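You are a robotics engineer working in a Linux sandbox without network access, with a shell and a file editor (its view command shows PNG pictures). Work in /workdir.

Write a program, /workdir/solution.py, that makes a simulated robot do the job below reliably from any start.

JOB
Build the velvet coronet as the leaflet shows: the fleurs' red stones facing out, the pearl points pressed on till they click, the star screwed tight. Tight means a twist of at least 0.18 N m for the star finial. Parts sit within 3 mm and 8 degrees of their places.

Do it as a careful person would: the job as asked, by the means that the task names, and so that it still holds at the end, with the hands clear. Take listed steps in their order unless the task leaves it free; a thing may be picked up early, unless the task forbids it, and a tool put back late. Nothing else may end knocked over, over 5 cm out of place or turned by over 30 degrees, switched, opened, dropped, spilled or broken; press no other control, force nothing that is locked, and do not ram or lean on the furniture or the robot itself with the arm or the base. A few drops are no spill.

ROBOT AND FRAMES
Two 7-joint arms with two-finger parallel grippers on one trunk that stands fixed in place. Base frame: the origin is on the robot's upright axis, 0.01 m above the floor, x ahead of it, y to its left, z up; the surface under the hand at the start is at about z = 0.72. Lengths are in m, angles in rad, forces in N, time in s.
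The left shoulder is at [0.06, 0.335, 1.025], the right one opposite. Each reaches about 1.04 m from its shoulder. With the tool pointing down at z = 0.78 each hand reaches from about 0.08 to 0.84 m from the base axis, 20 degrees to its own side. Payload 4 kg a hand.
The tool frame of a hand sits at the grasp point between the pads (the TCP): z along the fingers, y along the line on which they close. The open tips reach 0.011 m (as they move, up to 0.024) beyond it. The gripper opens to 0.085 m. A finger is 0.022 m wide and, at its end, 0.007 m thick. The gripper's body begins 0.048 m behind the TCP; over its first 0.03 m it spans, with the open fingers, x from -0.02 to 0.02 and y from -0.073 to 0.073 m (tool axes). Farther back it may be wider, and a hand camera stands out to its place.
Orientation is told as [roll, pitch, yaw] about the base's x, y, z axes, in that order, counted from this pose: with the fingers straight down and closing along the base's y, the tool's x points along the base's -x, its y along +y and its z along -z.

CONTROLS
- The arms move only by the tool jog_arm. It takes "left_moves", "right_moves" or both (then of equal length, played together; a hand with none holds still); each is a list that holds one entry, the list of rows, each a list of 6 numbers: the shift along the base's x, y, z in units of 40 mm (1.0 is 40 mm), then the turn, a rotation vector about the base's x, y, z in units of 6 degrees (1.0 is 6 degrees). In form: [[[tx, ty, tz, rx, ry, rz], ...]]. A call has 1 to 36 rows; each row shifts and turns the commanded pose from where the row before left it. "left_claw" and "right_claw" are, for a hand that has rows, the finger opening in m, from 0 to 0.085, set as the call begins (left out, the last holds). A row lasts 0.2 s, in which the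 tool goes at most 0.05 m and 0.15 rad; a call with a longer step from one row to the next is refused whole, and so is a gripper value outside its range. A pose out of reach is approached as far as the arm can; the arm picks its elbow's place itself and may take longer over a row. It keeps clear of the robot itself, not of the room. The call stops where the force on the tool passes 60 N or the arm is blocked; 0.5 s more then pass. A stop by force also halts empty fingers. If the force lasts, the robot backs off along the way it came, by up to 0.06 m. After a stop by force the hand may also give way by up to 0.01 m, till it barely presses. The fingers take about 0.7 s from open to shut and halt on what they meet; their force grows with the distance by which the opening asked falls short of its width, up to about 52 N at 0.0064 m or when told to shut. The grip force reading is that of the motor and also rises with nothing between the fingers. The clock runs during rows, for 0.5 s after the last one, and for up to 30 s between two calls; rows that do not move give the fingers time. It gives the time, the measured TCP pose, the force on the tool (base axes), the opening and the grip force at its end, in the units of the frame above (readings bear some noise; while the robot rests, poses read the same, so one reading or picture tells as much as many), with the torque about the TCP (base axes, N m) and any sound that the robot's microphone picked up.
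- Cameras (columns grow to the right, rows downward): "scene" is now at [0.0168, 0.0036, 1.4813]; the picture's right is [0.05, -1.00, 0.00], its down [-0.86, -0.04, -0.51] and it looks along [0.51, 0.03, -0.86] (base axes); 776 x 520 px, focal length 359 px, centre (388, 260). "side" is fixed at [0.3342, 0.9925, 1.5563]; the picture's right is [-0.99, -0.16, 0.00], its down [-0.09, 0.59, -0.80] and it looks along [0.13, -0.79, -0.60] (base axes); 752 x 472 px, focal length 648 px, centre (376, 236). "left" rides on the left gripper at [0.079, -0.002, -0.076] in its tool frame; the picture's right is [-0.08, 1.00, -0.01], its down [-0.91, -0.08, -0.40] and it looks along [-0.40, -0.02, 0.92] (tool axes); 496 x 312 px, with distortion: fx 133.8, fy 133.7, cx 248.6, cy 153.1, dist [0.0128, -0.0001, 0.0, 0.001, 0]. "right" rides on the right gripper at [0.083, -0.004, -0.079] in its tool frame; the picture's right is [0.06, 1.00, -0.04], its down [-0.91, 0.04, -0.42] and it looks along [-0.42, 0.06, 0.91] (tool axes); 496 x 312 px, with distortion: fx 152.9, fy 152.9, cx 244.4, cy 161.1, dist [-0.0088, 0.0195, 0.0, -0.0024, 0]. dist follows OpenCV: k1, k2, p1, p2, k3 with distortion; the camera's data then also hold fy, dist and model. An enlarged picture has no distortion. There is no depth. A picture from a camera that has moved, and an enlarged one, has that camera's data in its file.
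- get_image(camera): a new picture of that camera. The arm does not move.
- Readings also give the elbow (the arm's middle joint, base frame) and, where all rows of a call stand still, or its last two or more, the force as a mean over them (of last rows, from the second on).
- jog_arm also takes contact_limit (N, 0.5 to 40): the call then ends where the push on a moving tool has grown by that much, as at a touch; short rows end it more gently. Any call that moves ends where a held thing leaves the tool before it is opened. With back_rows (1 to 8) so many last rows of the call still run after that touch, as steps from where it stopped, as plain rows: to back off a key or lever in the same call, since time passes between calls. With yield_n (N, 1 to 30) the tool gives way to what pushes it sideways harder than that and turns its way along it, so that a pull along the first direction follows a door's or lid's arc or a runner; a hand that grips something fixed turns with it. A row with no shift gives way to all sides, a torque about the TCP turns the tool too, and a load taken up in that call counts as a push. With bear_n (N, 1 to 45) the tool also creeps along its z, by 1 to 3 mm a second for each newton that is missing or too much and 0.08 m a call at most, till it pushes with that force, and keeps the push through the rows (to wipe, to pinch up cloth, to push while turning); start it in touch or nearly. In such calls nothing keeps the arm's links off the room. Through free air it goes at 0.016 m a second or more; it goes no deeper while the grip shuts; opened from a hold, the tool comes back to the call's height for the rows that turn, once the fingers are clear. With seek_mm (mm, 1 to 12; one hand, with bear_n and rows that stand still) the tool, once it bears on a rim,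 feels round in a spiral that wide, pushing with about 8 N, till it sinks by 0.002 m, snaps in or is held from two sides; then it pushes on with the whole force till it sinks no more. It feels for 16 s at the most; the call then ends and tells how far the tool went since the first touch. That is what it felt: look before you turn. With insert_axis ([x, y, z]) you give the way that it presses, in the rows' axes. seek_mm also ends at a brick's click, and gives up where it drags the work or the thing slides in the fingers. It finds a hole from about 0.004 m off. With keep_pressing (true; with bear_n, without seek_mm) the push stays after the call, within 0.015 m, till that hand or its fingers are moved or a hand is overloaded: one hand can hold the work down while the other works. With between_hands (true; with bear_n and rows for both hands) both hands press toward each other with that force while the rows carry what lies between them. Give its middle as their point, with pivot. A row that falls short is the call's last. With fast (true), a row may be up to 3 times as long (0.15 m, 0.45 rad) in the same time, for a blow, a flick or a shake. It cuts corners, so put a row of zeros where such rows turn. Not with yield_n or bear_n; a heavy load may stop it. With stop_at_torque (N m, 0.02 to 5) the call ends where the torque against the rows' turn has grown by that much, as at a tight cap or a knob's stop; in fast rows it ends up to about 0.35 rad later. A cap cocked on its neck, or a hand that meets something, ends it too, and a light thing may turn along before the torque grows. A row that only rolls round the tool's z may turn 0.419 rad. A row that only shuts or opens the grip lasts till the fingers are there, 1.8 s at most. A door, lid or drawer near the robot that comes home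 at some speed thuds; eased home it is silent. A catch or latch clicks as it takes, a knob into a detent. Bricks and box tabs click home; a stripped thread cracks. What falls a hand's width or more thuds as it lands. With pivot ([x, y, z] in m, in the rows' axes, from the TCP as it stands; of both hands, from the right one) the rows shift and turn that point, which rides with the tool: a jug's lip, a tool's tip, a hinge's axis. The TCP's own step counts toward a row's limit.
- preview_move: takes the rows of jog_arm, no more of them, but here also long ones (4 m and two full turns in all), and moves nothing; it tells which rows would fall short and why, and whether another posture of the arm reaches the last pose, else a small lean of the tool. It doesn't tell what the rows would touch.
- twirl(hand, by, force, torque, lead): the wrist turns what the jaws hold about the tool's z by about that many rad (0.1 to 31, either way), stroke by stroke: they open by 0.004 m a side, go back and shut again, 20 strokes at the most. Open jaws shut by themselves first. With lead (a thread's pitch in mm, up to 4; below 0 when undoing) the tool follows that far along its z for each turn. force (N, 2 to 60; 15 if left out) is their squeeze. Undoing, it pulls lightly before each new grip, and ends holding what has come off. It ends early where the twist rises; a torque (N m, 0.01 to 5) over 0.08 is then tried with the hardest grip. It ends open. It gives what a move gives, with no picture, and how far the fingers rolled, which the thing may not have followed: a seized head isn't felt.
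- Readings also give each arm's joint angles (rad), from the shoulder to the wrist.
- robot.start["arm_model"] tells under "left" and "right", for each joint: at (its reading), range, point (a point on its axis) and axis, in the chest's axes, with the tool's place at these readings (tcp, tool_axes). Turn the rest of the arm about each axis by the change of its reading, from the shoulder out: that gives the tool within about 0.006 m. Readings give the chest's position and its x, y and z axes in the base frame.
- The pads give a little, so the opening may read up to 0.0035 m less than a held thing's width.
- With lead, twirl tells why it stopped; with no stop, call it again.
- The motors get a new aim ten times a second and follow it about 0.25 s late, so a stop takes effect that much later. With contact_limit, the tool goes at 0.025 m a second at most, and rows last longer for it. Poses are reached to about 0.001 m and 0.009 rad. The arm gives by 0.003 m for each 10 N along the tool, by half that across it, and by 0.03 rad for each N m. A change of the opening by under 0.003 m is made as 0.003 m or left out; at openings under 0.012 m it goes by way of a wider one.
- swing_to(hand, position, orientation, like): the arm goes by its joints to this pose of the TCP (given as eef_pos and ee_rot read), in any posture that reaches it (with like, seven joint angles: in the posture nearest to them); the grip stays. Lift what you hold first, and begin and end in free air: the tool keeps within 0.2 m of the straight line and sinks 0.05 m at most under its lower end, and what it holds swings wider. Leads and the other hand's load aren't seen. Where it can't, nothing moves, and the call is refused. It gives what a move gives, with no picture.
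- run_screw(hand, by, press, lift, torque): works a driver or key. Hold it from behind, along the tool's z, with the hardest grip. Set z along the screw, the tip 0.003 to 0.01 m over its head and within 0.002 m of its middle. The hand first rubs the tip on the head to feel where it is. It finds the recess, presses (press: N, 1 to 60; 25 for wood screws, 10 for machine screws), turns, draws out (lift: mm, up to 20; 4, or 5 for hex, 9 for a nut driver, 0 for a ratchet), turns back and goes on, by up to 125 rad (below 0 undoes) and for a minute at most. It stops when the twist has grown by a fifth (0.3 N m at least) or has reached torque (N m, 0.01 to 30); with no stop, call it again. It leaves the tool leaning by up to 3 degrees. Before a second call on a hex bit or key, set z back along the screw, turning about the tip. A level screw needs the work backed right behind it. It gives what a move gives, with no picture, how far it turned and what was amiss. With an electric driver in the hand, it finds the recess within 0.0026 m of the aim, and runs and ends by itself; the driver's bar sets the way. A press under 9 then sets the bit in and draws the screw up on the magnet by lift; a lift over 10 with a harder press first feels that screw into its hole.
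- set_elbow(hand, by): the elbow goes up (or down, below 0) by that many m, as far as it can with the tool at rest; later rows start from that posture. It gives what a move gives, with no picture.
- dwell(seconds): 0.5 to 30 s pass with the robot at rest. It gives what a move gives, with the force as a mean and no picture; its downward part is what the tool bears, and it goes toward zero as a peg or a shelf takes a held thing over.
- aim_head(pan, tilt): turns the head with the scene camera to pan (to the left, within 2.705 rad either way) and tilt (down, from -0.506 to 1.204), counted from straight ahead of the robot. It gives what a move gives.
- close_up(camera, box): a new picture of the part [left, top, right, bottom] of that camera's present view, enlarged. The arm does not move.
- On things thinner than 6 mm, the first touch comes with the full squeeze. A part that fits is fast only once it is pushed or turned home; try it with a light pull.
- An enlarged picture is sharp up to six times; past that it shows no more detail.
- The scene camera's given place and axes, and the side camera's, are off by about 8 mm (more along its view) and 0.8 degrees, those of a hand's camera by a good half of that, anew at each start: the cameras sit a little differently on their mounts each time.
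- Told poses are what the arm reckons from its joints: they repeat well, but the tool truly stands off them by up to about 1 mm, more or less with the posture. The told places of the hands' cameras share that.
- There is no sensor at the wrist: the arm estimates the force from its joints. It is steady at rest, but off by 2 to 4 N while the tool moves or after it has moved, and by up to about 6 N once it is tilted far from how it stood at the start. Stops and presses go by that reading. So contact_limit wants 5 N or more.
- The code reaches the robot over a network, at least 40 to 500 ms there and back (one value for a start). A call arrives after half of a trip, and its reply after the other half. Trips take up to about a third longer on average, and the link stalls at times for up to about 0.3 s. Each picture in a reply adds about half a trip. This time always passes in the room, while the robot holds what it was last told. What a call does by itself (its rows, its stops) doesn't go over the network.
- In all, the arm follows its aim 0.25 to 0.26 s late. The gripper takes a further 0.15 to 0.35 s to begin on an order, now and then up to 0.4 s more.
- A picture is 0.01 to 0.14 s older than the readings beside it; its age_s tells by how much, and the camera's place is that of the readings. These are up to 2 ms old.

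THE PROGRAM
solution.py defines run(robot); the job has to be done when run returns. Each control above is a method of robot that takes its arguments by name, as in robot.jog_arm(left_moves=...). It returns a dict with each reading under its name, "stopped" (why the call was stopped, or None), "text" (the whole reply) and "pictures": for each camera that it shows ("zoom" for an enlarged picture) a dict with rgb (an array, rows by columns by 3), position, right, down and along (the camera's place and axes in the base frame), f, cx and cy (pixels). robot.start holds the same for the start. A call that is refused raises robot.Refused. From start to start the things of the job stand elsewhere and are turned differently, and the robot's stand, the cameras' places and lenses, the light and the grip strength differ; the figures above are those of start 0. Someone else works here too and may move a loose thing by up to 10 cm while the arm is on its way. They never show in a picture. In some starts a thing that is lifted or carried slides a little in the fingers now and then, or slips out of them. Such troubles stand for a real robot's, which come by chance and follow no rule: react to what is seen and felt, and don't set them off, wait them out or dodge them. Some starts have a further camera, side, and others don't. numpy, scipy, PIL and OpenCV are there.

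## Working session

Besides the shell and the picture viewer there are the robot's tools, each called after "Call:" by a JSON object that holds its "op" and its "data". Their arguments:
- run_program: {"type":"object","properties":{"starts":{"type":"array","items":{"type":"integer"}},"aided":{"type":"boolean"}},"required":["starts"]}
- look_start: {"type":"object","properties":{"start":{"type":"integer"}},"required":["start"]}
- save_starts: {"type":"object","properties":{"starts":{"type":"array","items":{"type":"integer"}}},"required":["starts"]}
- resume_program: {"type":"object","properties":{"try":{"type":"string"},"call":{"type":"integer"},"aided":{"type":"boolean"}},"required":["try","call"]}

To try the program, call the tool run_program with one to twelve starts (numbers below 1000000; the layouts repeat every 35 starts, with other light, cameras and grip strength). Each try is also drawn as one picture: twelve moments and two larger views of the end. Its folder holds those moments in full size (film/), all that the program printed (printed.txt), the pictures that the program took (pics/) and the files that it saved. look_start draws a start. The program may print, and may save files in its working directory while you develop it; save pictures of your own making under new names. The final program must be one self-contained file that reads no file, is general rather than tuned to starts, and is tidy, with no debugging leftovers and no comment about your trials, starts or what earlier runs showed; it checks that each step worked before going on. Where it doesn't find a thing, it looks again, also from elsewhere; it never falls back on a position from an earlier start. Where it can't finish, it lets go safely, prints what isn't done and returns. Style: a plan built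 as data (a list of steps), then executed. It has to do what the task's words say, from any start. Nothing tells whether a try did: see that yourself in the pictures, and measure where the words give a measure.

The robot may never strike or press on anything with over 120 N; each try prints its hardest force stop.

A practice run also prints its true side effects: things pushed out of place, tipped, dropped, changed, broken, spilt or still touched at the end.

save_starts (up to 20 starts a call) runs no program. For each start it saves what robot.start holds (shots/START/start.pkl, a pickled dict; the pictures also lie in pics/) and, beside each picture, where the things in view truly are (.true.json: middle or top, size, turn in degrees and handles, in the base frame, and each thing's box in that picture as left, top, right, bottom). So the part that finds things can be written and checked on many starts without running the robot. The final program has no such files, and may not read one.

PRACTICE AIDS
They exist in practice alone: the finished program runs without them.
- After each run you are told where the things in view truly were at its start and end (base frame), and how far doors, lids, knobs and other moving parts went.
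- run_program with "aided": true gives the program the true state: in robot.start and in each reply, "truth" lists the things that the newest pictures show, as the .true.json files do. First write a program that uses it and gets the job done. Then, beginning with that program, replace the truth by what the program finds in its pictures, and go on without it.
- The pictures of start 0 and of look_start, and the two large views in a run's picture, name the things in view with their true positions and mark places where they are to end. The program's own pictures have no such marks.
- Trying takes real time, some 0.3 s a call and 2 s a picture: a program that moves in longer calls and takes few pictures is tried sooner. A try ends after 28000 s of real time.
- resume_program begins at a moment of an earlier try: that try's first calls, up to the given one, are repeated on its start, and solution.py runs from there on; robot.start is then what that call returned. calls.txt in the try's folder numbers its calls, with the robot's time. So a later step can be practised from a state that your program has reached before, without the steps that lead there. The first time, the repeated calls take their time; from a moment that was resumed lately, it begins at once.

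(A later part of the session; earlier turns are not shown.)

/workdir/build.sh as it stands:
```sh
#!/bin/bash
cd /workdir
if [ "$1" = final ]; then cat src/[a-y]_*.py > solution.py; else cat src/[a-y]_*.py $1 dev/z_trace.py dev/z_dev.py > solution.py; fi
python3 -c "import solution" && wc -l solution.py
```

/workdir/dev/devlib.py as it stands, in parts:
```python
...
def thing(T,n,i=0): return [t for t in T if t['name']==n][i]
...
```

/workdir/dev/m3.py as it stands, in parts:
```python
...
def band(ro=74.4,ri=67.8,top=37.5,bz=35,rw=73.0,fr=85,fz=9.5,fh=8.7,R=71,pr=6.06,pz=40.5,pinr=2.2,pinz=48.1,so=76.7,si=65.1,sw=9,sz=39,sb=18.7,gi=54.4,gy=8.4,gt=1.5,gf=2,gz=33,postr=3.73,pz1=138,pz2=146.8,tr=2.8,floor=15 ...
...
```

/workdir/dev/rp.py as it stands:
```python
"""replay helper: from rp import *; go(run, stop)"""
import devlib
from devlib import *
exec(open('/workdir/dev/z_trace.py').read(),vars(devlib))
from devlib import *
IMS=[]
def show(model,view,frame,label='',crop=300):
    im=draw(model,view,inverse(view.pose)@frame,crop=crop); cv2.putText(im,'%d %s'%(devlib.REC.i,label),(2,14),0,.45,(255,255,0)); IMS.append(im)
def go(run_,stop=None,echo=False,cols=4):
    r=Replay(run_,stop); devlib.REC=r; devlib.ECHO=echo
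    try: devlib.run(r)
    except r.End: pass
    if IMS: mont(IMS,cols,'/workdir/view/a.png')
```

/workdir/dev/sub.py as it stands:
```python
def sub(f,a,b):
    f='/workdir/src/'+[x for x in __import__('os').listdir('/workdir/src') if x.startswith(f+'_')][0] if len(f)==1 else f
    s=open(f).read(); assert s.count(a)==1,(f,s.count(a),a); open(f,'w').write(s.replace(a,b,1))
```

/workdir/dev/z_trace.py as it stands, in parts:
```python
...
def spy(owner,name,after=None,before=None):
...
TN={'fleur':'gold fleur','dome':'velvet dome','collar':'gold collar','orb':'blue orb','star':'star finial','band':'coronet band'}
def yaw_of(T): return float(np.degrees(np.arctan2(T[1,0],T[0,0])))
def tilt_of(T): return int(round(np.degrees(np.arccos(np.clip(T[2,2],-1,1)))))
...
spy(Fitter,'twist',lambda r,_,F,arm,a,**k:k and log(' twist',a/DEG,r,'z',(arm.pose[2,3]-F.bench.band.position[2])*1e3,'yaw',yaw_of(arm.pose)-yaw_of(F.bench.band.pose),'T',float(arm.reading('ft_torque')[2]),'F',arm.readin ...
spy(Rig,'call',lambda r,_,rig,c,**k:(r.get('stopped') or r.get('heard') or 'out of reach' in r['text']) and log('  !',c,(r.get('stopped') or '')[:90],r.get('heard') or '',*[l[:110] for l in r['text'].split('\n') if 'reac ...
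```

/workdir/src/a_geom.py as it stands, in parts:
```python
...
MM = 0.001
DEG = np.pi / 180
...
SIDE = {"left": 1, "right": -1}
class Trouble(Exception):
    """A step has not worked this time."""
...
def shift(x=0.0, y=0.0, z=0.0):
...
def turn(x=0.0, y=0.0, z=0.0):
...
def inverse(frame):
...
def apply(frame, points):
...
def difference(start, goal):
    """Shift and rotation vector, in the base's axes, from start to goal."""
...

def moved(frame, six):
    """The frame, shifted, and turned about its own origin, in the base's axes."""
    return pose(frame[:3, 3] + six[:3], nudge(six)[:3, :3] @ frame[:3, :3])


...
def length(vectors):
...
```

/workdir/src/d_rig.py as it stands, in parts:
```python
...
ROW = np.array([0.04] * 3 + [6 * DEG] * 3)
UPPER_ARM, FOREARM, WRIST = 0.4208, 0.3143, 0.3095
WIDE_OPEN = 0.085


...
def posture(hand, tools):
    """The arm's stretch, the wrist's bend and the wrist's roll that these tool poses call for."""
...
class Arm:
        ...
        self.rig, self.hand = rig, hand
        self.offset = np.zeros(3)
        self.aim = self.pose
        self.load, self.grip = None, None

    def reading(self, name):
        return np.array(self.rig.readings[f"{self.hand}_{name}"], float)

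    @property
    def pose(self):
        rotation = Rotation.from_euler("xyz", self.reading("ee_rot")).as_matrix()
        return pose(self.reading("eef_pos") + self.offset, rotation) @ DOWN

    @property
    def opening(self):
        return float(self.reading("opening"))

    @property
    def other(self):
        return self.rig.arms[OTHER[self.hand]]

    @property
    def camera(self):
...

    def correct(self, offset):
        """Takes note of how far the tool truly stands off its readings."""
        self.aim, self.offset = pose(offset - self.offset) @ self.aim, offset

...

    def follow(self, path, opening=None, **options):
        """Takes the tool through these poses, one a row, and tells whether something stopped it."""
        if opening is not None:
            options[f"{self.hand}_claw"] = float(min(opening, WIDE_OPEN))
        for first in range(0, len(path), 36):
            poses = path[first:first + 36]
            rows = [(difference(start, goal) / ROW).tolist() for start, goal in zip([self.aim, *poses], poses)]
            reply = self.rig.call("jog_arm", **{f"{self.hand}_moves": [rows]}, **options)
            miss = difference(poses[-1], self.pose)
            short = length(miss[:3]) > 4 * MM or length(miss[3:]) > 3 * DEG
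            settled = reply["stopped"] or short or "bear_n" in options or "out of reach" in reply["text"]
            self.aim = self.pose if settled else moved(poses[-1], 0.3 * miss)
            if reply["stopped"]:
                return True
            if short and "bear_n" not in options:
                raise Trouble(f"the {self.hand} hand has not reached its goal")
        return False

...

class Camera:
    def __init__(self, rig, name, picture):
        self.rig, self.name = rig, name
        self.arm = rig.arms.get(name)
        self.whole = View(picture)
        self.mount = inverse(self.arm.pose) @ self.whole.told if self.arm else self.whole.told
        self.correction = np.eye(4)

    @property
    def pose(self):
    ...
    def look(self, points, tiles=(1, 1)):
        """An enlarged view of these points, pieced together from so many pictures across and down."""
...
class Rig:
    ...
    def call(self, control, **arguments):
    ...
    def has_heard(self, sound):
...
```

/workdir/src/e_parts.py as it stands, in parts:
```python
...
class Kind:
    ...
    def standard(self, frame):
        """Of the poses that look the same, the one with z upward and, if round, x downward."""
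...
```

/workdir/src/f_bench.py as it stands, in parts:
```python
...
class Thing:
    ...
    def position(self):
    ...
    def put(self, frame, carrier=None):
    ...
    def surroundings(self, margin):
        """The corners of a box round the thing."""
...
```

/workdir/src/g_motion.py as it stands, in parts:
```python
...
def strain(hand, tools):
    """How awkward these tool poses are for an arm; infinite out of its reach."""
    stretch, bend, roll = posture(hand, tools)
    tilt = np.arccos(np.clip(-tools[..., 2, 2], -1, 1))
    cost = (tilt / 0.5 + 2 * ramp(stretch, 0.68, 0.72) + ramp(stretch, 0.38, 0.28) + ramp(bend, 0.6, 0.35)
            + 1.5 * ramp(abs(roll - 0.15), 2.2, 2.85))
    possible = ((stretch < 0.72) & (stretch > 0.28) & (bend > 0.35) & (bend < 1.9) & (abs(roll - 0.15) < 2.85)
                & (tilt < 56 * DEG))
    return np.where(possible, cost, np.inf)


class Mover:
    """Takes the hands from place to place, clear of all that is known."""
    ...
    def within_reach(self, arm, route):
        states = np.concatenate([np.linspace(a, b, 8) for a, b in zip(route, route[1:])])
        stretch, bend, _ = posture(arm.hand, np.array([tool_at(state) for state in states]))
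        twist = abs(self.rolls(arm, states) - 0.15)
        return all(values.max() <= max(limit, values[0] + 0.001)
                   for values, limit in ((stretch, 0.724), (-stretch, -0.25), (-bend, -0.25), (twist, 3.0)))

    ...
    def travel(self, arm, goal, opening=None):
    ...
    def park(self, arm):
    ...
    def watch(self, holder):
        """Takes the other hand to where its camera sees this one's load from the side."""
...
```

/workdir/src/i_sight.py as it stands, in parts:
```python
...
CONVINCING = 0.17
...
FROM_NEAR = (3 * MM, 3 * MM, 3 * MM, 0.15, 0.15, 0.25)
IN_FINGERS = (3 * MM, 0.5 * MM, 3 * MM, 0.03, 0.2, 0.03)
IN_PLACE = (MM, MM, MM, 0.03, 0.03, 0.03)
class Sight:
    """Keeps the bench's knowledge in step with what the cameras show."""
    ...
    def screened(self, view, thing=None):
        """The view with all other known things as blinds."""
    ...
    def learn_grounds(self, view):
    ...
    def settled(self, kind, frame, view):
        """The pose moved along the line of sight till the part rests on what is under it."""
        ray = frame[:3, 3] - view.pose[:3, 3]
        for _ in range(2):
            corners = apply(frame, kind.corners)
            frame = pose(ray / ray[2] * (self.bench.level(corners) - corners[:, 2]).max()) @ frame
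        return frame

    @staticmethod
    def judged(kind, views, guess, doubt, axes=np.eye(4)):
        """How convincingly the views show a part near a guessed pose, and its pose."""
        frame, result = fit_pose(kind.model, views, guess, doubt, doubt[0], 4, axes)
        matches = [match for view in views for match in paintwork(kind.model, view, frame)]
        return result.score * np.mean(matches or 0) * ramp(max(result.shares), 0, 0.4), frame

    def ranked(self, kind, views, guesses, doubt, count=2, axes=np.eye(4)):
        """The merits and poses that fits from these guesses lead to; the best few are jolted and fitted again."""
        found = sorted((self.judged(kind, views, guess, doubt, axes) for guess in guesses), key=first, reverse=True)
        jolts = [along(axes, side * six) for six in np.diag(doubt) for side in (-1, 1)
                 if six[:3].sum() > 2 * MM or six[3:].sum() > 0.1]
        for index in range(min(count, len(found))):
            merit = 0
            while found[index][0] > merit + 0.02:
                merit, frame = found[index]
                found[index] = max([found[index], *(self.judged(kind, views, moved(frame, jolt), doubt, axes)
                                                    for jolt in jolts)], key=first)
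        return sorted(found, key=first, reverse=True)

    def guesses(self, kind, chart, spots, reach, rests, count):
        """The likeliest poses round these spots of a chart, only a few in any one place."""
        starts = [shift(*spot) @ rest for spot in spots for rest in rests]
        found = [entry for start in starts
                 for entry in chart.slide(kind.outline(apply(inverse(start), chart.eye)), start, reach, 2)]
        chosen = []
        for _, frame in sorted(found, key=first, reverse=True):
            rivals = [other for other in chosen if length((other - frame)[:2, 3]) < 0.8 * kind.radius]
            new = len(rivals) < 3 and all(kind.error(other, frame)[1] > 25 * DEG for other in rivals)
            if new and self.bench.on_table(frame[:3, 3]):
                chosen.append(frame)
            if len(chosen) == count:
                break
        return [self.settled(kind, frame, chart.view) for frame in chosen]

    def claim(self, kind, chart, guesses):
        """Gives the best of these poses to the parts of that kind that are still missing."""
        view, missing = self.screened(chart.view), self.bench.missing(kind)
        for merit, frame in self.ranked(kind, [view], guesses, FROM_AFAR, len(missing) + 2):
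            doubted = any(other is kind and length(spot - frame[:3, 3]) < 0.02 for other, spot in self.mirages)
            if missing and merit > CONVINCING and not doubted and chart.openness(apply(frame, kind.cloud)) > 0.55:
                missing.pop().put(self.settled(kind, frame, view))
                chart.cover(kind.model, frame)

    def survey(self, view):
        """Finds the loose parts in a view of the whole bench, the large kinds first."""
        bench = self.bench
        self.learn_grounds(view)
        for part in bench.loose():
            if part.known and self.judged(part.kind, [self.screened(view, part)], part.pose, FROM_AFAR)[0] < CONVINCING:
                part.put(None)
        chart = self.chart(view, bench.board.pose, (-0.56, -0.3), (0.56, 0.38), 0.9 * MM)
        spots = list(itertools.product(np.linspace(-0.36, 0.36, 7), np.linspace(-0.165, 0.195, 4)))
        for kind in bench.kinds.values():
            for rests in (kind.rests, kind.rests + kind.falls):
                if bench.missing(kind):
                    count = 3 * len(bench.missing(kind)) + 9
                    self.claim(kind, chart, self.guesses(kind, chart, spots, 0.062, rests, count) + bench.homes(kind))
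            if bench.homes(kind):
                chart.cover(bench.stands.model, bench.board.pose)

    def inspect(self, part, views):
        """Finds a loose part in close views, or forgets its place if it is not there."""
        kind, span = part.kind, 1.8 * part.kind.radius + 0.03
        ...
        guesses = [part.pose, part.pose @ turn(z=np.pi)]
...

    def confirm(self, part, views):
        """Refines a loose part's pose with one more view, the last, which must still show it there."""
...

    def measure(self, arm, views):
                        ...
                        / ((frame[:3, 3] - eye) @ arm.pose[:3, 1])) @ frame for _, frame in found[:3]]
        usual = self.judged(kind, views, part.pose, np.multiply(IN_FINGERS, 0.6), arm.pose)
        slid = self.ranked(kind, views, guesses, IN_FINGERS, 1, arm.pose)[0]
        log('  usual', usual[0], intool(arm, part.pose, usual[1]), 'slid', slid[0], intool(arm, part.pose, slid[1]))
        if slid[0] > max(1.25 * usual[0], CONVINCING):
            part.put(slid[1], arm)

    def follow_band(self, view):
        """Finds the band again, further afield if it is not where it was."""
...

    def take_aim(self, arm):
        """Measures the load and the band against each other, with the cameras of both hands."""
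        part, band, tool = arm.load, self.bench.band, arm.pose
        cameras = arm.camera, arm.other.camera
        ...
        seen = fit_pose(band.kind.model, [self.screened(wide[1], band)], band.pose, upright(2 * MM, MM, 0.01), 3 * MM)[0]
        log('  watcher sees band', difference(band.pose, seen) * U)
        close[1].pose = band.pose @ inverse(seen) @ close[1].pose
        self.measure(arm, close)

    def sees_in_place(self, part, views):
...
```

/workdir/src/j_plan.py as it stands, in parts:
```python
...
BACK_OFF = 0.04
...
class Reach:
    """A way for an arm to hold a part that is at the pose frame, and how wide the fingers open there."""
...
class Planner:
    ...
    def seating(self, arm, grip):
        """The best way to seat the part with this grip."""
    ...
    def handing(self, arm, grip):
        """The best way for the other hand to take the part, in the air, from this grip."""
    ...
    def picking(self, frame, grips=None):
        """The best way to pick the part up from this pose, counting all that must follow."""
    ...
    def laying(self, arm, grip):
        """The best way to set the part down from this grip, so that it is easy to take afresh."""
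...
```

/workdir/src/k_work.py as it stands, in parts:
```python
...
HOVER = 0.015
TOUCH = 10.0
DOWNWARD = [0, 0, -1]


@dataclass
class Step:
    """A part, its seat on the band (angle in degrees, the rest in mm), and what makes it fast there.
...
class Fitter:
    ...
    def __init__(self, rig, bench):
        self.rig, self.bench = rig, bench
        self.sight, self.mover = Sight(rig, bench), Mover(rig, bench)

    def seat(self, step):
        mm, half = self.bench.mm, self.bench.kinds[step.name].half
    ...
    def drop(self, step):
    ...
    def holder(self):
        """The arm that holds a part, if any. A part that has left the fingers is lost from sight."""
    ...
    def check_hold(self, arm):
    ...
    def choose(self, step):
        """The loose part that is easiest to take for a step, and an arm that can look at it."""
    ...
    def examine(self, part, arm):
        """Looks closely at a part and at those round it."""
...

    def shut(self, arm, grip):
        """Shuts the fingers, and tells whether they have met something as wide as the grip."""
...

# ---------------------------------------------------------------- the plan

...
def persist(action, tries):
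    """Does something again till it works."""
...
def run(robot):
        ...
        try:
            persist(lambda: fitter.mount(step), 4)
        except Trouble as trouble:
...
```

```bash
cd /workdir && cat > dev/r2.py <<'E'
from rp import *
def true_err(kind,frame,band):
    T=devlib.REC.truth
    q=apply(frame,(kind.corners.min(0)+kind.corners.max(0))/2)
    t=min([t for t in T if t['name']==TN.get(kind.name,kind.name)],key=lambda t:length(t['centre']-q))
    b=thing(T,'coronet band'); qb=apply(band.pose,(band.kind.corners.min(0)+band.kind.corners.max(0))/2)
    e=(q-t['centre'])-(qb-b['centre'])*[1,1,0]
    return np.r_[e@frame[:3,:3]*1e3,(yaw_of(frame)+90-t['yaw']+180)%360-180,tilt_of(frame),t['tilt']]
def m(S,arm,views):
    p=arm.load; vs_=[S.screened(v,p) for v in views]
    u=S.judged(p.kind,vs_,p.pose,np.multiply(IN_FINGERS,.6),arm.pose)
    print(p.kind.name,arm.hand,'pick',true_err(p.kind,p.pose,S.bench.band).round(1),'fit',true_err(p.kind,u[1],S.bench.band).round(1))
    for v in vs_: show(p.kind.model,v,u[1],'%.2f'%u[0])
spy(Sight,'measure',None,m)
go(sys.argv[1],int(sys.argv[2]),cols=4)
E
export OMP_NUM_THREADS=1; (cd dev; python3 r2.py 014_start1 146 > /tmp/a1 2>&1 & python3 r2.py 014_start0 174 >/tmp/a0 2>&1; wait); cat /tmp/a0 /tmp/a1; python3 - <<'E'
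import pickle
st,log=pickle.load(open('/workdir/runs/014_start0/rec.pkl','rb'))
print(log[172][2]['truth'][:2])
E
```

```text
fleur right pick [ 1.   0.9 -0.3 -0.4  0.   0. ] fit [-0.2  0.5 -0.2 -0.   2.   0. ]
fleur left pick [ 1.2  0.3 -1.  -0.1  0.   1. ] fit [ 0.6 -0.  -1.5  0.8  2.   1. ]
fleur left pick [-0.2  1.2 -1.1  0.3  0.   1. ] fit [ 0.1  0.8 -0.7  0.1  1.   1. ]
fleur left pick [-0.5  0.4 -1.5 -0.6  0.   0. ] fit [-0.2  0.  -1.7  0.   1.   0. ]
pearl point left pick [  0.5   0.1  -0.2 -76.3   0.    0. ] fit [  0.2   0.4  -0.1 -76.2   0.    0. ]
fleur right pick [-1.3  0.3 -0.1 -0.5  0.   1. ] fit [-0.8  0.6 -0.2 -0.7  1.   1. ]
fleur left pick [-0.7  1.5 -0.2 -0.2  0.   0. ] fit [-0.7  1.1 -0.2  0.5  0.   0. ]
fleur left pick [-0.3  0.8  0.1 -0.4  0.   0. ] fit [ 0.5  1.3  0.4 -0.2  1.   0. ]
fleur left pick [ 0.3  0.4 -0.7 -0.2  0.   0. ] fit [ 1.3 -0.  -0.9  1.   1.   0. ]
pearl point right pick [ 1.   0.4  0.2 44.8  0.   1. ] fit [ 0.7  0.5  0.1 45.   0.   1. ]
[{'name': 'coronet band', 'centre': [0.477, 0.056, 0.803], 'size': [0.168, 0.168, 0.148], 'yaw': -100.0, 'tilt': 0, 'foot_top_z': [0.729, 0.876]}, {'name': 'velvet dome', 'centre': [0.447, 0.278, 0.765], 'size': [0.104, 0.104, 0.074], 'yaw': -101.0, 'tilt': 0, 'foot_top_z': [0.729, 0.802]}]
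```

```bash
cd /workdir && grep -rh -i "reach" runs/*/printed.txt runs/*/trace.txt 2>/dev/null | cut -c1-260 | sort | uniq -c | sort -rn | head -8; python3 - <<'E'
import pickle,glob,re,collections
c=collections.Counter()
for f in glob.glob('/workdir/runs/*/rec.pkl'):
    st,log=pickle.load(open(f,'rb'))
    for n,a,r in log:
        if isinstance(r,str): c['REF '+r[:200]]+=1; continue
        for l in r['text'].split('\n'):
            if not re.match(r'(clock|left_|right_|left joints|right joints|chest|head )',l): c[re.sub(r'[\d.]+','#',l)[:260]]+=1
for k,v in c.most_common(20): print(v,k)
E
cat src/c_models.py | head -120
```

```text
      2     raise Trouble(f"the {self.hand} hand has not reached its goal")
      1 {'stopped': None, 'text': 'right hand would fall short: row 2, 3 (row 2: joint 4 at its end (1 is at the shoulder); short by 0.169 m and 0.0 rad; no clear posture reaches the last pose from here)', 'right hand would fall short': 'row 2, 3 (row 2: joint 4 at it
      1 {'stopped': None, 'text': 'every row is in reach', 'every row is in reach': '', 'truth': [{'name': 'coronet band', 'centre': [0.483, 0.073, 0.825], 'size': [0.176, 0.176, 0.155], 'yaw': -95.0, 'tilt': 0, 'foot_top_z': [0.748, 0.903]}, {'name': 'velvet dome', '
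      1 near t61 [ -1.4  23.5 104.9] [0.015 0.022 0.042] F [0.4, -0.1, -0.4] op 0.0347 [-0.065, 1.691, -2.501, 1.74, 1.599, 1.737, 3.065] None None ['left hand out of reach, approached as far as the arm can']
      1 near t18 [ -1.5  24.4 103.9] [0.019 0.018 0.049] F [0.2, -0.3, -1.5] op 0.0344 [-0.035, 1.712, -2.546, 1.749, 1.634, 1.789, 3.056] None None ['left hand out of reach, approached as far as the arm can']
      1 at t62 [ -1.6  49.8 124. ] [0.014 0.029 0.051] F [0.1, -0.4, -0.4] op 0.0347 [-0.082, 1.698, -2.463, 1.752, 1.595, 1.7, 3.056] None None ['left hand out of reach, approached as far as the arm can']
      1 at t19 [ -0.2  49.1 116.5] [0.018 0.027 0.049] F [0.3, -1.7, -2.7] op 0.0344 [-0.03, 1.747, -2.538, 1.759, 1.655, 1.782, 3.065] None None ['left hand out of reach, approached as far as the arm can']
      1 [193] TROUBLE the right hand has not reached its goal
579 # times; it has an f, cx and cy of its own
4 stopped in row # (left hand): the force on the tool changed by as much as was asked; the commanded pose now lies on the row's line, as far along as the tool got
2 heard: snap
2 stopped in row # (right hand): the force on the tool changed by as much as was asked; the commanded pose now lies on the row's line, as far along as the tool got
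1 stopped in row # (right hand): the held thing left the tool; the commanded pose is now the measured one
1 stopped in row # (left hand): the held thing left the tool; the commanded pose is now the measured one


# ---------------------------------------------------------------- models, in mm at the nominal size

RIM = 70.94
FELT = (311.8, 141.5)
BOARD_THICKNESS = 8.5
BAND_FLOOR = 19.2
FLEUR_STANDS = [(145, y) for y in (-102, -34, 34, 102)]


def lathe(profile, paint, sides=32):
    """A convex solid of revolution about z from (radius, height) pairs."""
    angles = np.arange(sides) * 2 * np.pi / sides
    return Solid([(r * np.cos(a), r * np.sin(a), z) for r, z in profile for a in angles], paint)


def disc(radius, bottom, top, paint):
    return lathe([(radius, bottom), (radius, top)], paint)


def ball(radius, height, paint, sides=24):
    angles = np.linspace(-1.45, 1.45, sides // 2)
    return lathe(zip(radius * np.cos(angles), height + radius * np.sin(angles)), paint, sides)


def block(xs, ys, zs, paint):
    return Solid(list(itertools.product(xs, ys, zs)), paint)


def placed(frame, model):
    return [Solid(apply(frame, solid.points), solid.paint, solid.edged) for solid in model]


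def plain(model):
    return [Solid(solid.points, solid.paint, False) for solid in model]


def scaled(factor):
    return np.diag([factor, factor, factor, 1.0])


def around(model, count, first=0.0):
    return [solid for i in range(count) for solid in placed(turn(z=first + 2 * np.pi * i / count), model)]


def ring(profile, paint, count=24):
    """A ring with a convex cross-section, as overlapping sectors."""
    sag = np.cos(np.pi / count)
    middle = np.mean([r for r, _ in profile])
    points = [(r * np.cos(a), r * np.sin(a), z)
              for r, z in ((r * 3 / (1 + 2 * sag) if r < middle else r, z) for r, z in profile)
              for a in np.linspace(-np.pi / count, np.pi / count, 4)]
    return around([Solid(points, paint)], count)


def plate(corners, half, paint):
    """A convex plate in the x-z plane."""
    return Solid([(x, y, z) for x, z in corners for y in (-half, half)], paint)


def both_sides(corners):
    return [(side * x, z) for x, z in corners for side in (-1, 1)]


def hole(radius, height):
    return disc(radius, height - 0.02, height + 0.02, "hole")


def band_model():
    guides = [Solid([(x, side * y, z) for x in (54.3, 66) for y, z in ((7.4, 32), (8.1, 32), (10.9, 37), (11.5, 36.5))],
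                    "gold") for side in (-1, 1)]
    walls = [block((54.3, 67), (7.4 * side, 8.1 * side), (19, 32.5), "gold") for side in (-1, 1)]
    socket = [block((65.1, 76.7), (-9.07, 9.07), (37.4, 40.4), "gold"),
              *guides, *plain([block((65.1, 76.7), (-9.07, 9.07), (19, 38.4), "gold"), *walls])]
    pin = [disc(6.07, 40.8, 42, "gold"), *plain([disc(4.7, 19, 41, "gold")]),
           lathe([(2.25, 42), (2.25, 48.6), (1.25, 49.8)], "steel", 16)]
    return [*ring([(67.77, 39.65), (68.25, 40), (74.3, 40), (74.77, 39.65), (71.3, 39)], "gold"),
            *plain(ring([(68.5, 15), (68.5, 39.6), (73, 39.6), (73, 15)], "gold")),
            lathe([(81.1, 3.2), (83.3, 5), (84.7, 7.9), (85.1, 10.7), (84.7, 13.4), (83.7, 15.8)], "fur", 96),
            *around(socket, 4), *around(placed(shift(RIM), pin), 4, np.pi / 4),
            lathe([(3.74, 19), (3.74, 139.3), (2.8, 140.3)], "steel"),
            lathe([(2.8, 139.3), (2.8, 147.1), (1.8, 148.1)], "steel")]


def felt_model():
    return [block((-FELT[0], FELT[0]), (-FELT[1], FELT[1]), (-0.3, 0), "felt")]


def stands_model():
    """The wooden stands and pegs on the board."""
    stands = FLEUR_STANDS + list(itertools.product((-271, -153), (38, 99)))
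    pegs = [(203, y) for _, y in FLEUR_STANDS] + [(265, y) for y in (-80, 0, 80)]
    return ([block((x - 7.5, x + 7.5), (y - 11, y + 11), (0, 15), "wood") for x, y in stands]
            + [block((x - 2.5, x + 2.5), (y - 2.5, y + 2.5), (0, 7), "wood") for x, y in pegs])


def leaflet_model():
    return [Solid([(x, y + back, z) for x in (-210, 210) for y, z in ((0, 0), (186, 265)) for back in (0, 2)], "white")]


def fleur_model():
    lobe = [(5.57, 34.9), (10.68, 39.88), (15.86, 39.31), (19.25, 33.15), (17.7, 25.68), (12.94, 23.07), (4.47, 26.8),
            (3, 31)]
    stone = [lathe([(6.6, 1.9), (6.2, 3.4)], "gold", 12), lathe([(5.27, 3.4), (5.27, 4), (3, 6)], "red", 12)]
    return [plate(both_sides([(0, 59.37), (6.28, 51.84), (8.33, 44.2), (6, 35), (4.5, 27)]), 1.9, "gold"),
            plate(both_sides([(4.7, 18), (4.7, 33)]), 1.9, "gold"),
            plate(both_sides([(9.1, 14.4), (9.1, 18), (4.7, 20.8)]), 1.9, "gold"),
            plate(both_sides([(6.2, 0), (6.2, 14.7)]), 1.6, "gold"),
            *around([plate(lobe, 1.9, "gold")], 2),
            *placed(shift(z=30.2) @ turn(x=-np.pi / 2), stone)]


def pearl_model():
    return [ball(6.82, 26.6, "white"), lathe([(5.89, 0), (5.89, 10.3), (2.85, 19.9)], "gold"), hole(3, 0)]


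def dome_model():
    return [lathe([(48, 0), (49.64, 5.79), (52.1, 21.9), (47.87, 39.04), (39, 47.96), (20, 52)], "velvet"),
            disc(8.46, 54, 73.8, "gold"), lathe([(11.06, 54), (8.46, 56.5)], "gold"), hole(4.36, 73.8)]
```

```bash
cd /workdir && python3 - <<'E'
import sys; sys.path.insert(0,'dev')
from sub import sub
import re
s=open('src/d_rig.py').read()
a=s.index('    def follow(self, path'); b=s.index('class Camera:')
s=s[:a]+'''    def follow(self, path, opening=None, pressing=False, **options):
        """Takes the tool through these poses, one a row, and tells whether something stopped it."""
        if opening is not None:
            options[f"{self.hand}_claw"] = float(min(opening, WIDE_OPEN))
        for done in range(0, len(path), 36):
            poses = [self.aim, *path[done:done + 36]]
            ways = np.array([difference(start, goal) for start, goal in zip(poses, poses[1:])])
            reply = self.rig.call("jog_arm", **{f"{self.hand}_moves": [(ways / ROW).tolist()]}, **options)
            reached = self.pose
            if reply["stopped"]:
                line = [moved(start, way * i / 10) for start, way in zip(poses, ways) for i in range(11)]
                nearest = min(line, key=lambda tool: length(difference(tool, reached) / ROW))
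                self.aim = nearest if "row's line" in reply["stopped"] else reached
                return True
            if "out of reach" in reply["text"]:
                self.aim = reached
            else:
                self.aim = moved(poses[-1], (0 if pressing else 0.3) * difference(poses[-1], reached))
            if not pressing and not close(poses[-1], reached, 4 * MM, 3 * DEG):
                raise Trouble(f"the {self.hand} hand has not reached its goal")
        return False

    def slide(self, goal, step=0.012, **options):
        """Takes the tool straight to a pose near by, and tells whether something stopped it."""
        way = difference(self.aim, goal)
        count = int(max(length(way[:3]) / step, length(way[3:]) / 0.1)) + 1
        return self.follow([moved(self.aim, way * (i + 1) / count) for i in range(count)], **options)

    def feel(self, goal, force=10.0, step=3 * MM):
        """Takes the tool slowly toward a pose, and tells whether it has touched something on the way."""
        return self.slide(goal, step, pressing=True, contact_limit=force)

    def set_fingers(self, opening):
        self.follow([self.aim] * 3, opening)

    def take(self, part, grip):
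        """Takes note of a part that the fingers have shut on, and so brought to the middle."""
        aside = (inverse(self.pose) @ part.pose @ grip.frame)[1, 3]
        part.put(pose(-aside * self.pose[:3, 1]) @ part.pose, self)
        self.load, self.grip = part, grip


'''+s[b:]
open('src/d_rig.py','w').write(s)
sub('a','''def moved(frame, six):''','''def close(one, other, distance, angle):
    way = difference(one, other)
    return length(way[:3]) < distance and length(way[3:]) < angle


def moved(frame, six):''')
s=open('src/i_sight.py').read()
a=s.index("        usual = self.judged(kind, views, part.pose, np.multiply(IN_FINGERS"); b=s.index('    def follow_band')
s=s[:a]+'''        usual = self.judged(kind, views, part.pose, np.multiply(IN_FINGERS, 0.6), arm.pose)
        slid = self.ranked(kind, views, guesses, IN_FINGERS, 1, arm.pose)[0]
        merit, frame = slid if slid[0] > 1.25 * usual[0] else usual
        if merit > 0.7 * CONVINCING:
            part.put(frame, arm)

'''+s[b:]
s=s.replace("        log('  watcher sees band', difference(band.pose, seen) * U)\n","").replace("part, band, tool = arm.load, self.bench.band, arm.pose","part, band = arm.load, self.bench.band")
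s=s.replace("IN_FINGERS = (3 * MM, 0.5 * MM, 3 * MM, 0.03, 0.2, 0.03)","IN_FINGERS = (3 * MM, 0.5 * MM, 3 * MM, 0.02, 0.2, 0.02)")
open('src/i_sight.py','w').write(s)

s=open('src/k_work.py').read()
a=s.index("    def shut(self, arm, grip):")
s=s[:a].replace('''TOUCH = 10.0
DOWNWARD = [0, 0, -1]
''','''GIVE = 0.3 * MM
THREAD = 4.1
''').replace("@dataclass\nclass Step","@dataclass(frozen=True)\nclass Step").replace("        self.sight, self.mover = Sight(rig, bench), Mover(rig, bench)\n","        self.sight, self.mover = Sight(rig, bench), Mover(rig, bench)\n        self.seated = {}\n")+'''    @staticmethod
    def withdraw(arm, opening):
        arm.set_fingers(opening)
        arm.slide(arm.aim @ shift(z=-BACK_OFF))

    def close_in(self, reach):
        """Takes the open hand from just behind a grip to it, and shuts it."""
        arm, width = reach.arm, reach.grip.width
        arm.feel(reach.tool, step=4.5 * MM)
        if close(arm.pose, reach.tool, 2.5 * MM, 3 * DEG):
            arm.set_fingers(0)
            if max(width - 5 * MM, 1.5 * MM) < arm.opening < width + 3 * MM:
                return
        self.withdraw(arm, reach.opening)
        raise Trouble("the fingers have not got hold of the part")

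    def pick(self, step):
        part, looker = self.choose(step)
        views = self.examine(part, looker)
        part.put(part.kind.standard(part.pose))
        reach = self.planner(step, part).picking(part.pose)
        if not reach:
            raise Trouble(f"there is no room to grip the {step.name}")
        arm = reach.arm
        self.mover.park(arm.other)
        self.mover.travel(arm, reach.tool @ shift(z=-BACK_OFF), reach.opening)
        self.sight.confirm(part, [*views, self.sight.learn_grounds(arm.camera.look(part.surroundings(8 * MM)))])
        self.close_in(replace(reach, frame=part.pose))
        arm.take(part, reach.grip)
        arm.slide(shift(z=0.03) @ arm.aim, 8 * MM)
        self.check_hold(arm)

    def hand_over(self, reach):
        taker, giver = reach.arm, reach.arm.other
        part = giver.load
        self.mover.park(taker)
        self.mover.travel(giver, reach.frame @ inverse(part.local))
        self.mover.travel(taker, reach.tool @ shift(z=-BACK_OFF), reach.opening)
        self.check_hold(giver)
        self.sight.confirm(part, [arm.camera.look(part.surroundings(8 * MM)) for arm in (giver, taker)])
        part.put(part.pose, giver)
        self.close_in(replace(reach, frame=part.pose))
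        taker.take(part, reach.grip)
        giver.load = None
        self.withdraw(giver, giver.grip.width + 0.016)
        self.mover.park(giver)
        self.check_hold(taker)

    def lay_down(self, reach):
        arm, part = reach.arm, reach.arm.load
        self.mover.park(arm.other)
        self.mover.travel(arm, shift(z=0.02) @ reach.tool)
        self.check_hold(arm)
        arm.feel(shift(z=-1.3 * MM) @ reach.tool)
        part.put(part.pose)
        arm.load = None
        self.withdraw(arm, reach.opening)

    def bring(self, step):
        """Gets a part over its seat, in a grip that can put it there."""
        for _ in range(12):
            arm = self.holder()
            if not arm:
                self.pick(step)
                continue
            planner, grip = self.planner(step, arm.load), replace(arm.grip, frame=inverse(arm.load.local))
            if reach := planner.seating(arm, grip):
                self.mover.park(arm.other)
                self.mover.travel(arm, shift(z=self.drop(step) + HOVER) @ reach.tool)
                self.check_hold(arm)
                self.mover.watch(arm)
                self.sight.take_aim(arm)
                seat = arm.load.kind.nearest(self.seat(step), arm.load.pose)
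                aimed = replace(reach, grip=replace(grip, frame=inverse(arm.load.local)), frame=seat)
                if close(reach.tool, aimed.tool, 4 * MM, 5 * DEG):
                    return aimed
            elif reach := planner.handing(arm, grip):
                self.hand_over(reach)
            elif reach := planner.laying(arm, grip):
                self.lay_down(reach)
            else:
                break
        raise Trouble(f"the {step.name} cannot be brought over its place")

    def insert(self, step, reach):
        """Lowers the load till it bears on its seat. Where it catches on the way, it is tried a little aside."""
        arm, height = reach.arm, self.drop(step) + 3 * MM
        for aside in (0, *(1.6 * MM * np.exp(2j * np.pi * np.arange(6) / 6))):
            goal = shift(aside.real, aside.imag) @ reach.tool
            arm.slide(shift(z=height) @ goal, 6 * MM)
            touched = arm.feel(shift(z=-6 * MM) @ goal)
            self.check_hold(arm)
            if touched and (arm.pose - goal)[2, 3] < 2.5 * MM:
                return
            arm.slide(shift(z=height) @ goal, 6 * MM)
        arm.slide(shift(z=HOVER) @ arm.aim)
        raise Trouble(f"{step} has not gone in")

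    def press(self, reach):
        """Presses the load down, harder each time, till it has clicked."""
        for force in (15, 25, 35, 40):
            if not self.rig.has_heard("snap"):
                reach.arm.feel(shift(z=-force * GIVE - 3 * MM) @ reach.arm.aim, force, 2 * MM)
        if not self.rig.has_heard("snap"):
            raise Trouble("the pearl point has not clicked")

    def twist(self, arm, angle, force, **options):
        """Turns the tool clockwise about the post while it bears down, and gives the torque at the end."""
        post, count = pose(self.bench.band.position), int(angle / 0.14) + 1
        pressed = shift(z=(arm.pose - arm.aim)[2, 3] - force * GIVE) @ arm.aim
        arm.follow([post @ turn(z=-angle * max(i, 0) / count) @ inverse(post) @ pressed for i in range(-1, count + 1)],
                   pressing=True, **options)
        return arm.reading("ft_torque")[2]

    def regrip(self, arm):
        """Lets go of the load on the post and takes it again from straight above, with room for half a turn."""
        part, band = arm.load, self.bench.band
        frame = shift(*band.position[:2], part.position[2]) @ turn(z=np.arctan2(part.pose[1, 0], part.pose[0, 0]))
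        grip = min((grip for grip in part.kind.grips if grip.use == "fit"), key=lambda grip: grip.frame[2, 2])
        arm.slide(shift(z=(arm.pose - arm.aim)[2, 3]) @ arm.aim)
        part.put(frame, band)
        arm.load = None
        self.withdraw(arm, 0.02)
        frame = min((frame @ twin for twin in part.kind.twins),
                    key=lambda frame: abs(posture(arm.hand, frame @ turn(z=-np.pi / 2) @ grip.frame)[2] - 0.15))
        self.mover.travel(arm, frame @ grip.frame @ shift(z=-BACK_OFF))
        self.close_in(Reach(arm, grip, frame, 0.02))
        arm.take(part, grip)

    def screw(self, reach):
        """Screws the load down stroke by stroke, bearing on it so that the band stays put, till it is tight."""
        arm = reach.arm
        for stroke in range(30):
            room = 2.85 + SIDE[arm.hand] * (0.15 - arm.reading("joint angles")[6])
            if self.twist(arm, np.clip(room, 0.1, 4.7 if stroke else 1.5), 20 if stroke else 8, stop_at_torque=0.3) > 0.2:
                if any(self.twist(arm, 10 * DEG, 25) > 0.6 for _ in range(6)):
                    return
            self.regrip(arm)
        raise Trouble("the star does not get tight")

    def release(self, step, reach):
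        arm, part = reach.arm, reach.arm.load
        arm.slide(shift(z=(arm.pose - arm.aim)[2, 3]) @ arm.aim)
        part.put(part.pose if step.fasten == "screw" else reach.frame, self.bench.band)
        arm.load, self.seated[step] = None, part
        self.withdraw(arm, reach.opening)

    def mount(self, step):
        if step not in self.seated:
            reach = self.bring(step)
            self.rig.sounds.clear()
            self.insert(step, reach)
            if step.fasten:
                getattr(self, step.fasten)(reach)
            self.release(step, reach)
        part = self.seated[step]
        self.sight.sees_in_place(part, [arm.camera.look(part.surroundings(8 * MM)) for arm in self.rig.arms.values()])


'''+s[s.index("# ---------------------------------------------------------------- the plan"):].replace("persist(lambda: fitter.mount(step), 4)","persist(lambda: fitter.mount(step), 6)")
open('src/k_work.py','w').write(s)

s=open('dev/z_trace.py').read()
s=re.sub(r"spy\(Fitter,'twist'.*\n","""spy(Fitter,'twist',lambda r,b,F,arm,a,f,**k:log(' twist',a/DEG,'did',(b-yaw_of(arm.pose))%360,'z',(arm.load.position[2]-arm.load.kind.half-F.bench.band.position[2])/F.bench.mm,'yaw',(yaw_of(arm.load.pose)-yaw_of(F.bench.band.pose))%180,'T',float(r),'F',arm.reading('force'),'w',arm.opening*1e3,'j7',float(arm.reading('joint angles')[6])),lambda F,arm,*a,**k:yaw_of(arm.pose))
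spy(Fitter,'press',lambda r,_,F,re:log(' pressed',difference(re.tool,re.arm.pose)*U))
""",s)
s=s.replace("(r.get('stopped') or '')[:90]","(r.get('stopped') or '').split(': ',1)[-1].split(';')[0].replace('the force on the tool changed by as much as was asked','touch')[:70]")
open('dev/z_trace.py','w').write(s)
E
./build.sh
```

```text
2187 solution.py
```

```bash
cd /workdir && python3 - <<'E'
import sys; sys.path.insert(0,'dev')
from sub import sub
sub('k','''        frame = min((frame @ twin for twin in part.kind.twins),
                    key=lambda frame: abs(posture(arm.hand, frame @ turn(z=-np.pi / 2) @ grip.frame)[2] - 0.15))
''','''        rooms = [arm.room(posture(arm.hand, frame @ twin @ grip.frame)[2]) for twin in part.kind.twins]
        frame = frame @ part.kind.twins[np.argmax([room * (room < 2 * MOST_ROLL) for room in rooms])]
''')
sub('k','''            room = 2.85 + SIDE[arm.hand] * (0.15 - arm.reading("joint angles")[6])
''','''            room = arm.room(arm.roll)
''')
sub('d','''WIDE_OPEN = 0.085
''','''MIDDLE_ROLL, MOST_ROLL = 0.15, 2.85
WIDE_OPEN = 0.085
''')
sub('d','''    @property
    def other(self):''','''    @property
    def roll(self):
        return self.reading("joint angles")[6]

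    @property
    def other(self):''')
sub('d','''    def correct(self, offset):''','''    def room(self, roll):
        """How far the wrist can turn clockwise from this roll."""
        return MOST_ROLL + SIDE[self.hand] * (MIDDLE_ROLL - roll)

    def correct(self, offset):''')
import glob
for f in glob.glob('src/[ghk]_*.py'):
    s=open(f).read()
    s=s.replace('arm.reading("joint angles")[6]','arm.roll').replace('roll - 0.15','roll - MIDDLE_ROLL').replace('states) - 0.15','states) - MIDDLE_ROLL').replace('2.85','MOST_ROLL')
    open(f,'w').write(s)
E
./build.sh
```

```text
2196 solution.py
```

Call:
{"op": "run_program", "data": {"starts": [0,1,7,9], "aided": true}}

```text
start 0: the program ran to its end; ended at 1625 s after 753 calls; force stops 0; side effects: coronet star is still touched; picture: runs/015_start0/film.png
truly, at the start (base frame, m): coronet band middle [0.476, 0.056, 0.803], turned -101.0 degrees; velvet dome middle [0.447, 0.278, 0.765], turned -101.0 degrees; silver arch middle [0.554, 0.257, 0.77], turned -101.0 degrees; gold arch middle [0.614, 0.245, 0.773], turned -101.0 degrees; gold fleur middle [0.348, -0.066, 0.759], turned 82.0 degrees; gold fleur middle [0.415, -0.08, 0.759], turned 79.0 degrees; gold fleur middle [0.481, -0.093, 0.759], turned 79.0 degrees; gold fleur middle [0.548, -0.106, 0.759], turned 79.0 degrees; gold collar middle [0.296, -0.234, 0.73], turned 133.0 degrees; blue orb middle [0.425, -0.205, 0.742], turned -101.0 degrees; pearl point middle [0.347, -0.111, 0.735], turned 94.0 degrees; pearl point middle [0.403, -0.137, 0.745], turned -101.0 degrees; pearl point middle [0.421, -0.256, 0.732], turned -102.0 degrees; pearl point middle [0.537, -0.163, 0.745], turned -101.0 degrees; star finial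 middle [0.47, -0.327, 0.726], turned -119.0 degrees; coronet board middle [0.476, 0.056, 0.732], turned -101.0 degrees
truly, at the end (base frame, m): coronet band middle [0.379, -0.421, 0.975], turned -117.0 degrees; velvet dome middle [0.379, -0.42, 0.957], turned -9.0 degrees; silver arch middle [0.379, -0.42, 0.962], turned 63.0 degrees; gold arch middle [0.379, -0.42, 0.964], turned 153.0 degrees; gold fleur middle [0.346, -0.485, 0.956], turned -117.0 degrees; gold fleur middle [0.314, -0.388, 0.956], turned 153.0 degrees; gold fleur middle [0.444, -0.453, 0.956], turned -27.0 degrees; gold fleur middle [0.411, -0.355, 0.957], turned 63.0 degrees; gold collar middle [0.379, -0.42, 1.009], turned 53.0 degrees; blue orb middle [0.379, -0.42, 1.027], turned -114.0 degrees; pearl point middle [0.357, -0.353, 0.96], turned 42.0 degrees; pearl point middle [0.401, -0.488, 0.959], turned 24.0 degrees; pearl point middle [0.312, -0.443, 0.959], turned 112.0 degrees; pearl point middle [0.446, -0.398, 0.959], turned -162.0 degrees; star finial middle [0.379, -0.421, 1.059], turned 60.0 degrees
truly, parts that move: teal mailer left inner wall turns from 90 (shut) to 0 (open) degrees: -0 at the start, -0 to -0 on the way, -0 at the end; teal mailer left outer wall turns from 90 (shut) to 0 (open) degrees: -0 at the start, -0 to -0 on the way, -0 at the end
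Not done: the star (the band cannot be made out)
real 2713 wait 2412 cpu 253 calls 753 pics 189

start 1: the program ran to its end; ended at 1849 s after 892 calls; force stops 1, the hardest at 64 N; side effects: coronet star is still touched; picture: runs/015_start1/film.png
truly, at the start (base frame, m): coronet band middle [0.554, 0.046, 0.814], turned -80.0 degrees; velvet dome middle [0.448, 0.243, 0.777], turned -80.0 degrees; silver arch middle [0.555, 0.262, 0.782], turned -80.0 degrees; gold arch middle [0.615, 0.272, 0.785], turned -80.0 degrees; gold fleur middle [0.472, -0.094, 0.77], turned 92.0 degrees; gold fleur middle [0.545, -0.103, 0.771], turned 100.0 degrees; gold fleur middle [0.612, -0.091, 0.771], turned 100.0 degrees; gold fleur middle [0.679, -0.08, 0.771], turned 100.0 degrees; gold collar middle [0.492, -0.201, 0.745], turned -161.0 degrees; blue orb middle [0.662, -0.279, 0.745], turned 12.0 degrees; pearl point middle [0.48, -0.304, 0.739], turned 14.0 degrees; pearl point middle [0.444, -0.195, 0.744], turned -152.0 degrees; pearl point middle [0.622, -0.149, 0.757], turned -80.0 degrees; pearl point middle [0.607, -0.291, 0.739], turned -169.0 degrees; star finial middle [0.726, -0.248, 0.742], turned -166.0 degrees; coronet board middle [0.554, 0.046, 0.744], turned -80.0 degrees
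truly, at the end (base frame, m): coronet band middle [0.38, 0.42, 0.974], turned 56.0 degrees; velvet dome middle [0.379, 0.42, 0.955], turned 173.0 degrees; silver arch middle [0.38, 0.42, 0.96], turned 56.0 degrees; gold arch middle [0.38, 0.419, 0.963], turned 146.0 degrees; gold fleur middle [0.42, 0.479, 0.954], turned 56.0 degrees; gold fleur middle [0.339, 0.36, 0.956], turned -124.0 degrees; gold fleur middle [0.32, 0.46, 0.955], turned 145.0 degrees; gold fleur middle [0.439, 0.379, 0.955], turned -34.0 degrees; gold collar middle [0.38, 0.42, 1.008], turned 10.0 degrees; blue orb middle [0.381, 0.42, 1.026], turned -12.0 degrees; pearl point middle [0.449, 0.433, 0.957], turned -149.0 degrees; pearl point middle [0.393, 0.35, 0.958], turned -11.0 degrees; pearl point middle [0.366, 0.489, 0.957], turned -145.0 degrees; pearl point middle [0.31, 0.406, 0.958], turned 14.0 degrees; star finial middle [0.38, 0.42, 1.058], turned -120.0 degrees
Not done: the star (the band cannot be made out)
real 3212 wait 2914 cpu 247 calls 892 pics 218

start 7: the program ran to its end; ended at 438 s after 197 calls; force stops 0; side effects: coronet pearl is still touched; picture: runs/015_start7/film.png
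truly, at the start (base frame, m): coronet band middle [0.454, 0.066, 0.809], turned -76.0 degrees; velvet dome middle [0.331, 0.258, 0.772], turned -76.0 degrees; silver arch middle [0.438, 0.285, 0.776], turned -76.0 degrees; gold arch middle [0.499, 0.3, 0.779], turned -76.0 degrees; gold fleur middle [0.39, -0.102, 0.766], turned 104.0 degrees; gold fleur middle [0.457, -0.085, 0.766], turned 104.0 degrees; gold fleur middle [0.524, -0.068, 0.766], turned 104.0 degrees; gold fleur middle [0.591, -0.051, 0.766], turned 104.0 degrees; gold collar middle [0.441, -0.216, 0.739], turned -76.0 degrees; blue orb middle [0.499, -0.299, 0.739], turned 139.0 degrees; pearl point middle [0.398, -0.218, 0.741], turned 162.0 degrees; pearl point middle [0.568, -0.296, 0.732], turned -113.0 degrees; pearl point middle [0.419, -0.287, 0.732], turned -118.0 degrees; pearl point middle [0.605, -0.108, 0.751], turned -76.0 degrees; star finial middle [0.599, -0.176, 0.753], turned -76.0 degrees; coronet leaflet middle [0.733, 0.164, 0.858], turned -72.0 degrees
truly, at the end (base frame, m): coronet band middle [0.454, 0.067, 0.809], turned -76.0 degrees; velvet dome middle [0.331, 0.258, 0.772], turned -76.0 degrees; silver arch middle [0.438, 0.285, 0.776], turned -76.0 degrees; gold arch middle [0.499, 0.3, 0.779], turned -76.0 degrees; gold fleur middle [0.525, 0.085, 0.79], turned 14.0 degrees; gold fleur middle [0.471, -0.004, 0.79], turned -76.0 degrees; gold fleur middle [0.435, 0.139, 0.79], turned 104.0 degrees; gold fleur middle [0.383, 0.049, 0.79], turned -167.0 degrees; gold collar middle [0.441, -0.216, 0.739], turned -76.0 degrees; blue orb middle [0.499, -0.299, 0.739], turned 139.0 degrees; pearl point middle [0.398, -0.218, 0.741], turned 162.0 degrees; pearl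 point middle [0.508, -0.147, 0.824], turned -42.0 degrees; pearl point middle [0.419, -0.287, 0.732], turned -118.0 degrees; pearl point middle [0.515, 0.03, 0.794], turned 175.0 degrees; star finial middle [0.599, -0.176, 0.753], turned -76.0 degrees; coronet board middle [0.454, 0.066, 0.738], turned -76.0 degrees
Not done: the pearl point at 135 degrees (the left hand has no free way)
CRASH Traceback (most recent call last):
  File "solution.py", line 2191, in run
    try: _run(REC)
         ~~~~^^^^^
  File "solution.py", line 2113, in run
    fitter.mover.park(arm)
    ~~~~~~~~~~~~~~~~~^^^^^
  File "solution.py", line 1264, in park
    self.travel(arm, spots[np.argmin(3 * strain(arm.hand, spots) + turning)])
    ~~~~~~~~~~~^^^^^^^^^^^^^^^^^^^^^^^^^^^^^^^^^^^^^^^^^^^^^^^^^^^^^^^^^^^^^^
  File "solution.py", line 1250, in travel
    route = self.route(arm, goal, arm.opening if opening is None else opening)
  File "solution.py", line 1247, in route
    raise Trouble(f"the {arm.hand} hand has no free way")
<run_path>.Trouble: the left hand has no free way

real 644 wait 418 cpu 170 calls 197 pics 69

start 9: the program ran to its end; ended at 492 s after 165 calls; force stops 0; side effects: coronet pearl is still touched; picture: runs/015_start9/film.png
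truly, at the start (base frame, m): coronet band middle [0.483, 0.073, 0.825], turned -95.0 degrees; velvet dome middle [0.427, 0.301, 0.786], turned -95.0 degrees; silver arch middle [0.54, 0.292, 0.791], turned -95.0 degrees; gold arch middle [0.604, 0.287, 0.794], turned -95.0 degrees; gold fleur middle [0.366, -0.043, 0.779], turned 99.0 degrees; gold fleur middle [0.436, -0.076, 0.78], turned 85.0 degrees; gold fleur middle [0.507, -0.081, 0.78], turned 85.0 degrees; gold fleur middle [0.578, -0.087, 0.78], turned 85.0 degrees; gold collar middle [0.373, -0.226, 0.753], turned 128.0 degrees; blue orb middle [0.448, -0.23, 0.762], turned 43.0 degrees; pearl point middle [0.356, -0.104, 0.755], turned 34.0 degrees; pearl point middle [0.336, -0.134, 0.755], turned 151.0 degrees; pearl point middle [0.382, -0.175, 0.755], turned -23.0 degrees; pearl point middle [0.586, -0.253, 0.755], turned -43.0 degrees; star finial middle [0.545, -0.212, 0.767], turned -95.0 degrees; coronet board middle [0.483, 0.073, 0.751], turned -95.0 degrees
truly, at the end (base frame, m): coronet band middle [0.484, 0.072, 0.825], turned -94.0 degrees; velvet dome middle [0.447, 0.226, 0.786], turned -93.0 degrees; silver arch middle [0.54, 0.292, 0.791], turned -95.0 degrees; gold arch middle [0.604, 0.287, 0.794], turned -95.0 degrees; gold fleur middle [0.49, 0.148, 0.806], turned 85.0 degrees; gold fleur middle [0.478, -0.003, 0.806], turned -95.0 degrees; gold fleur middle [0.409, 0.078, 0.806], turned 176.0 degrees; gold fleur middle [0.56, 0.067, 0.806], turned -4.0 degrees; gold collar middle [0.373, -0.226, 0.753], turned 128.0 degrees; blue orb middle [0.448, -0.23, 0.762], turned 43.0 degrees; pearl point middle [0.356, -0.104, 0.755], turned 34.0 degrees; pearl point middle [0.388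, 0.433, 1.059], turned 145.0 degrees; pearl point middle [0.382, -0.175, 0.755], turned -23.0 degrees; pearl point middle [0.586, -0.253, 0.755], turned -42.0 degrees; star finial middle [0.545, -0.212, 0.767], turned -95.0 degrees
Not done: the pearl point at 45 degrees (the left hand has no free way)
real 661 wait 440 cpu 173 calls 165 pics 71
```

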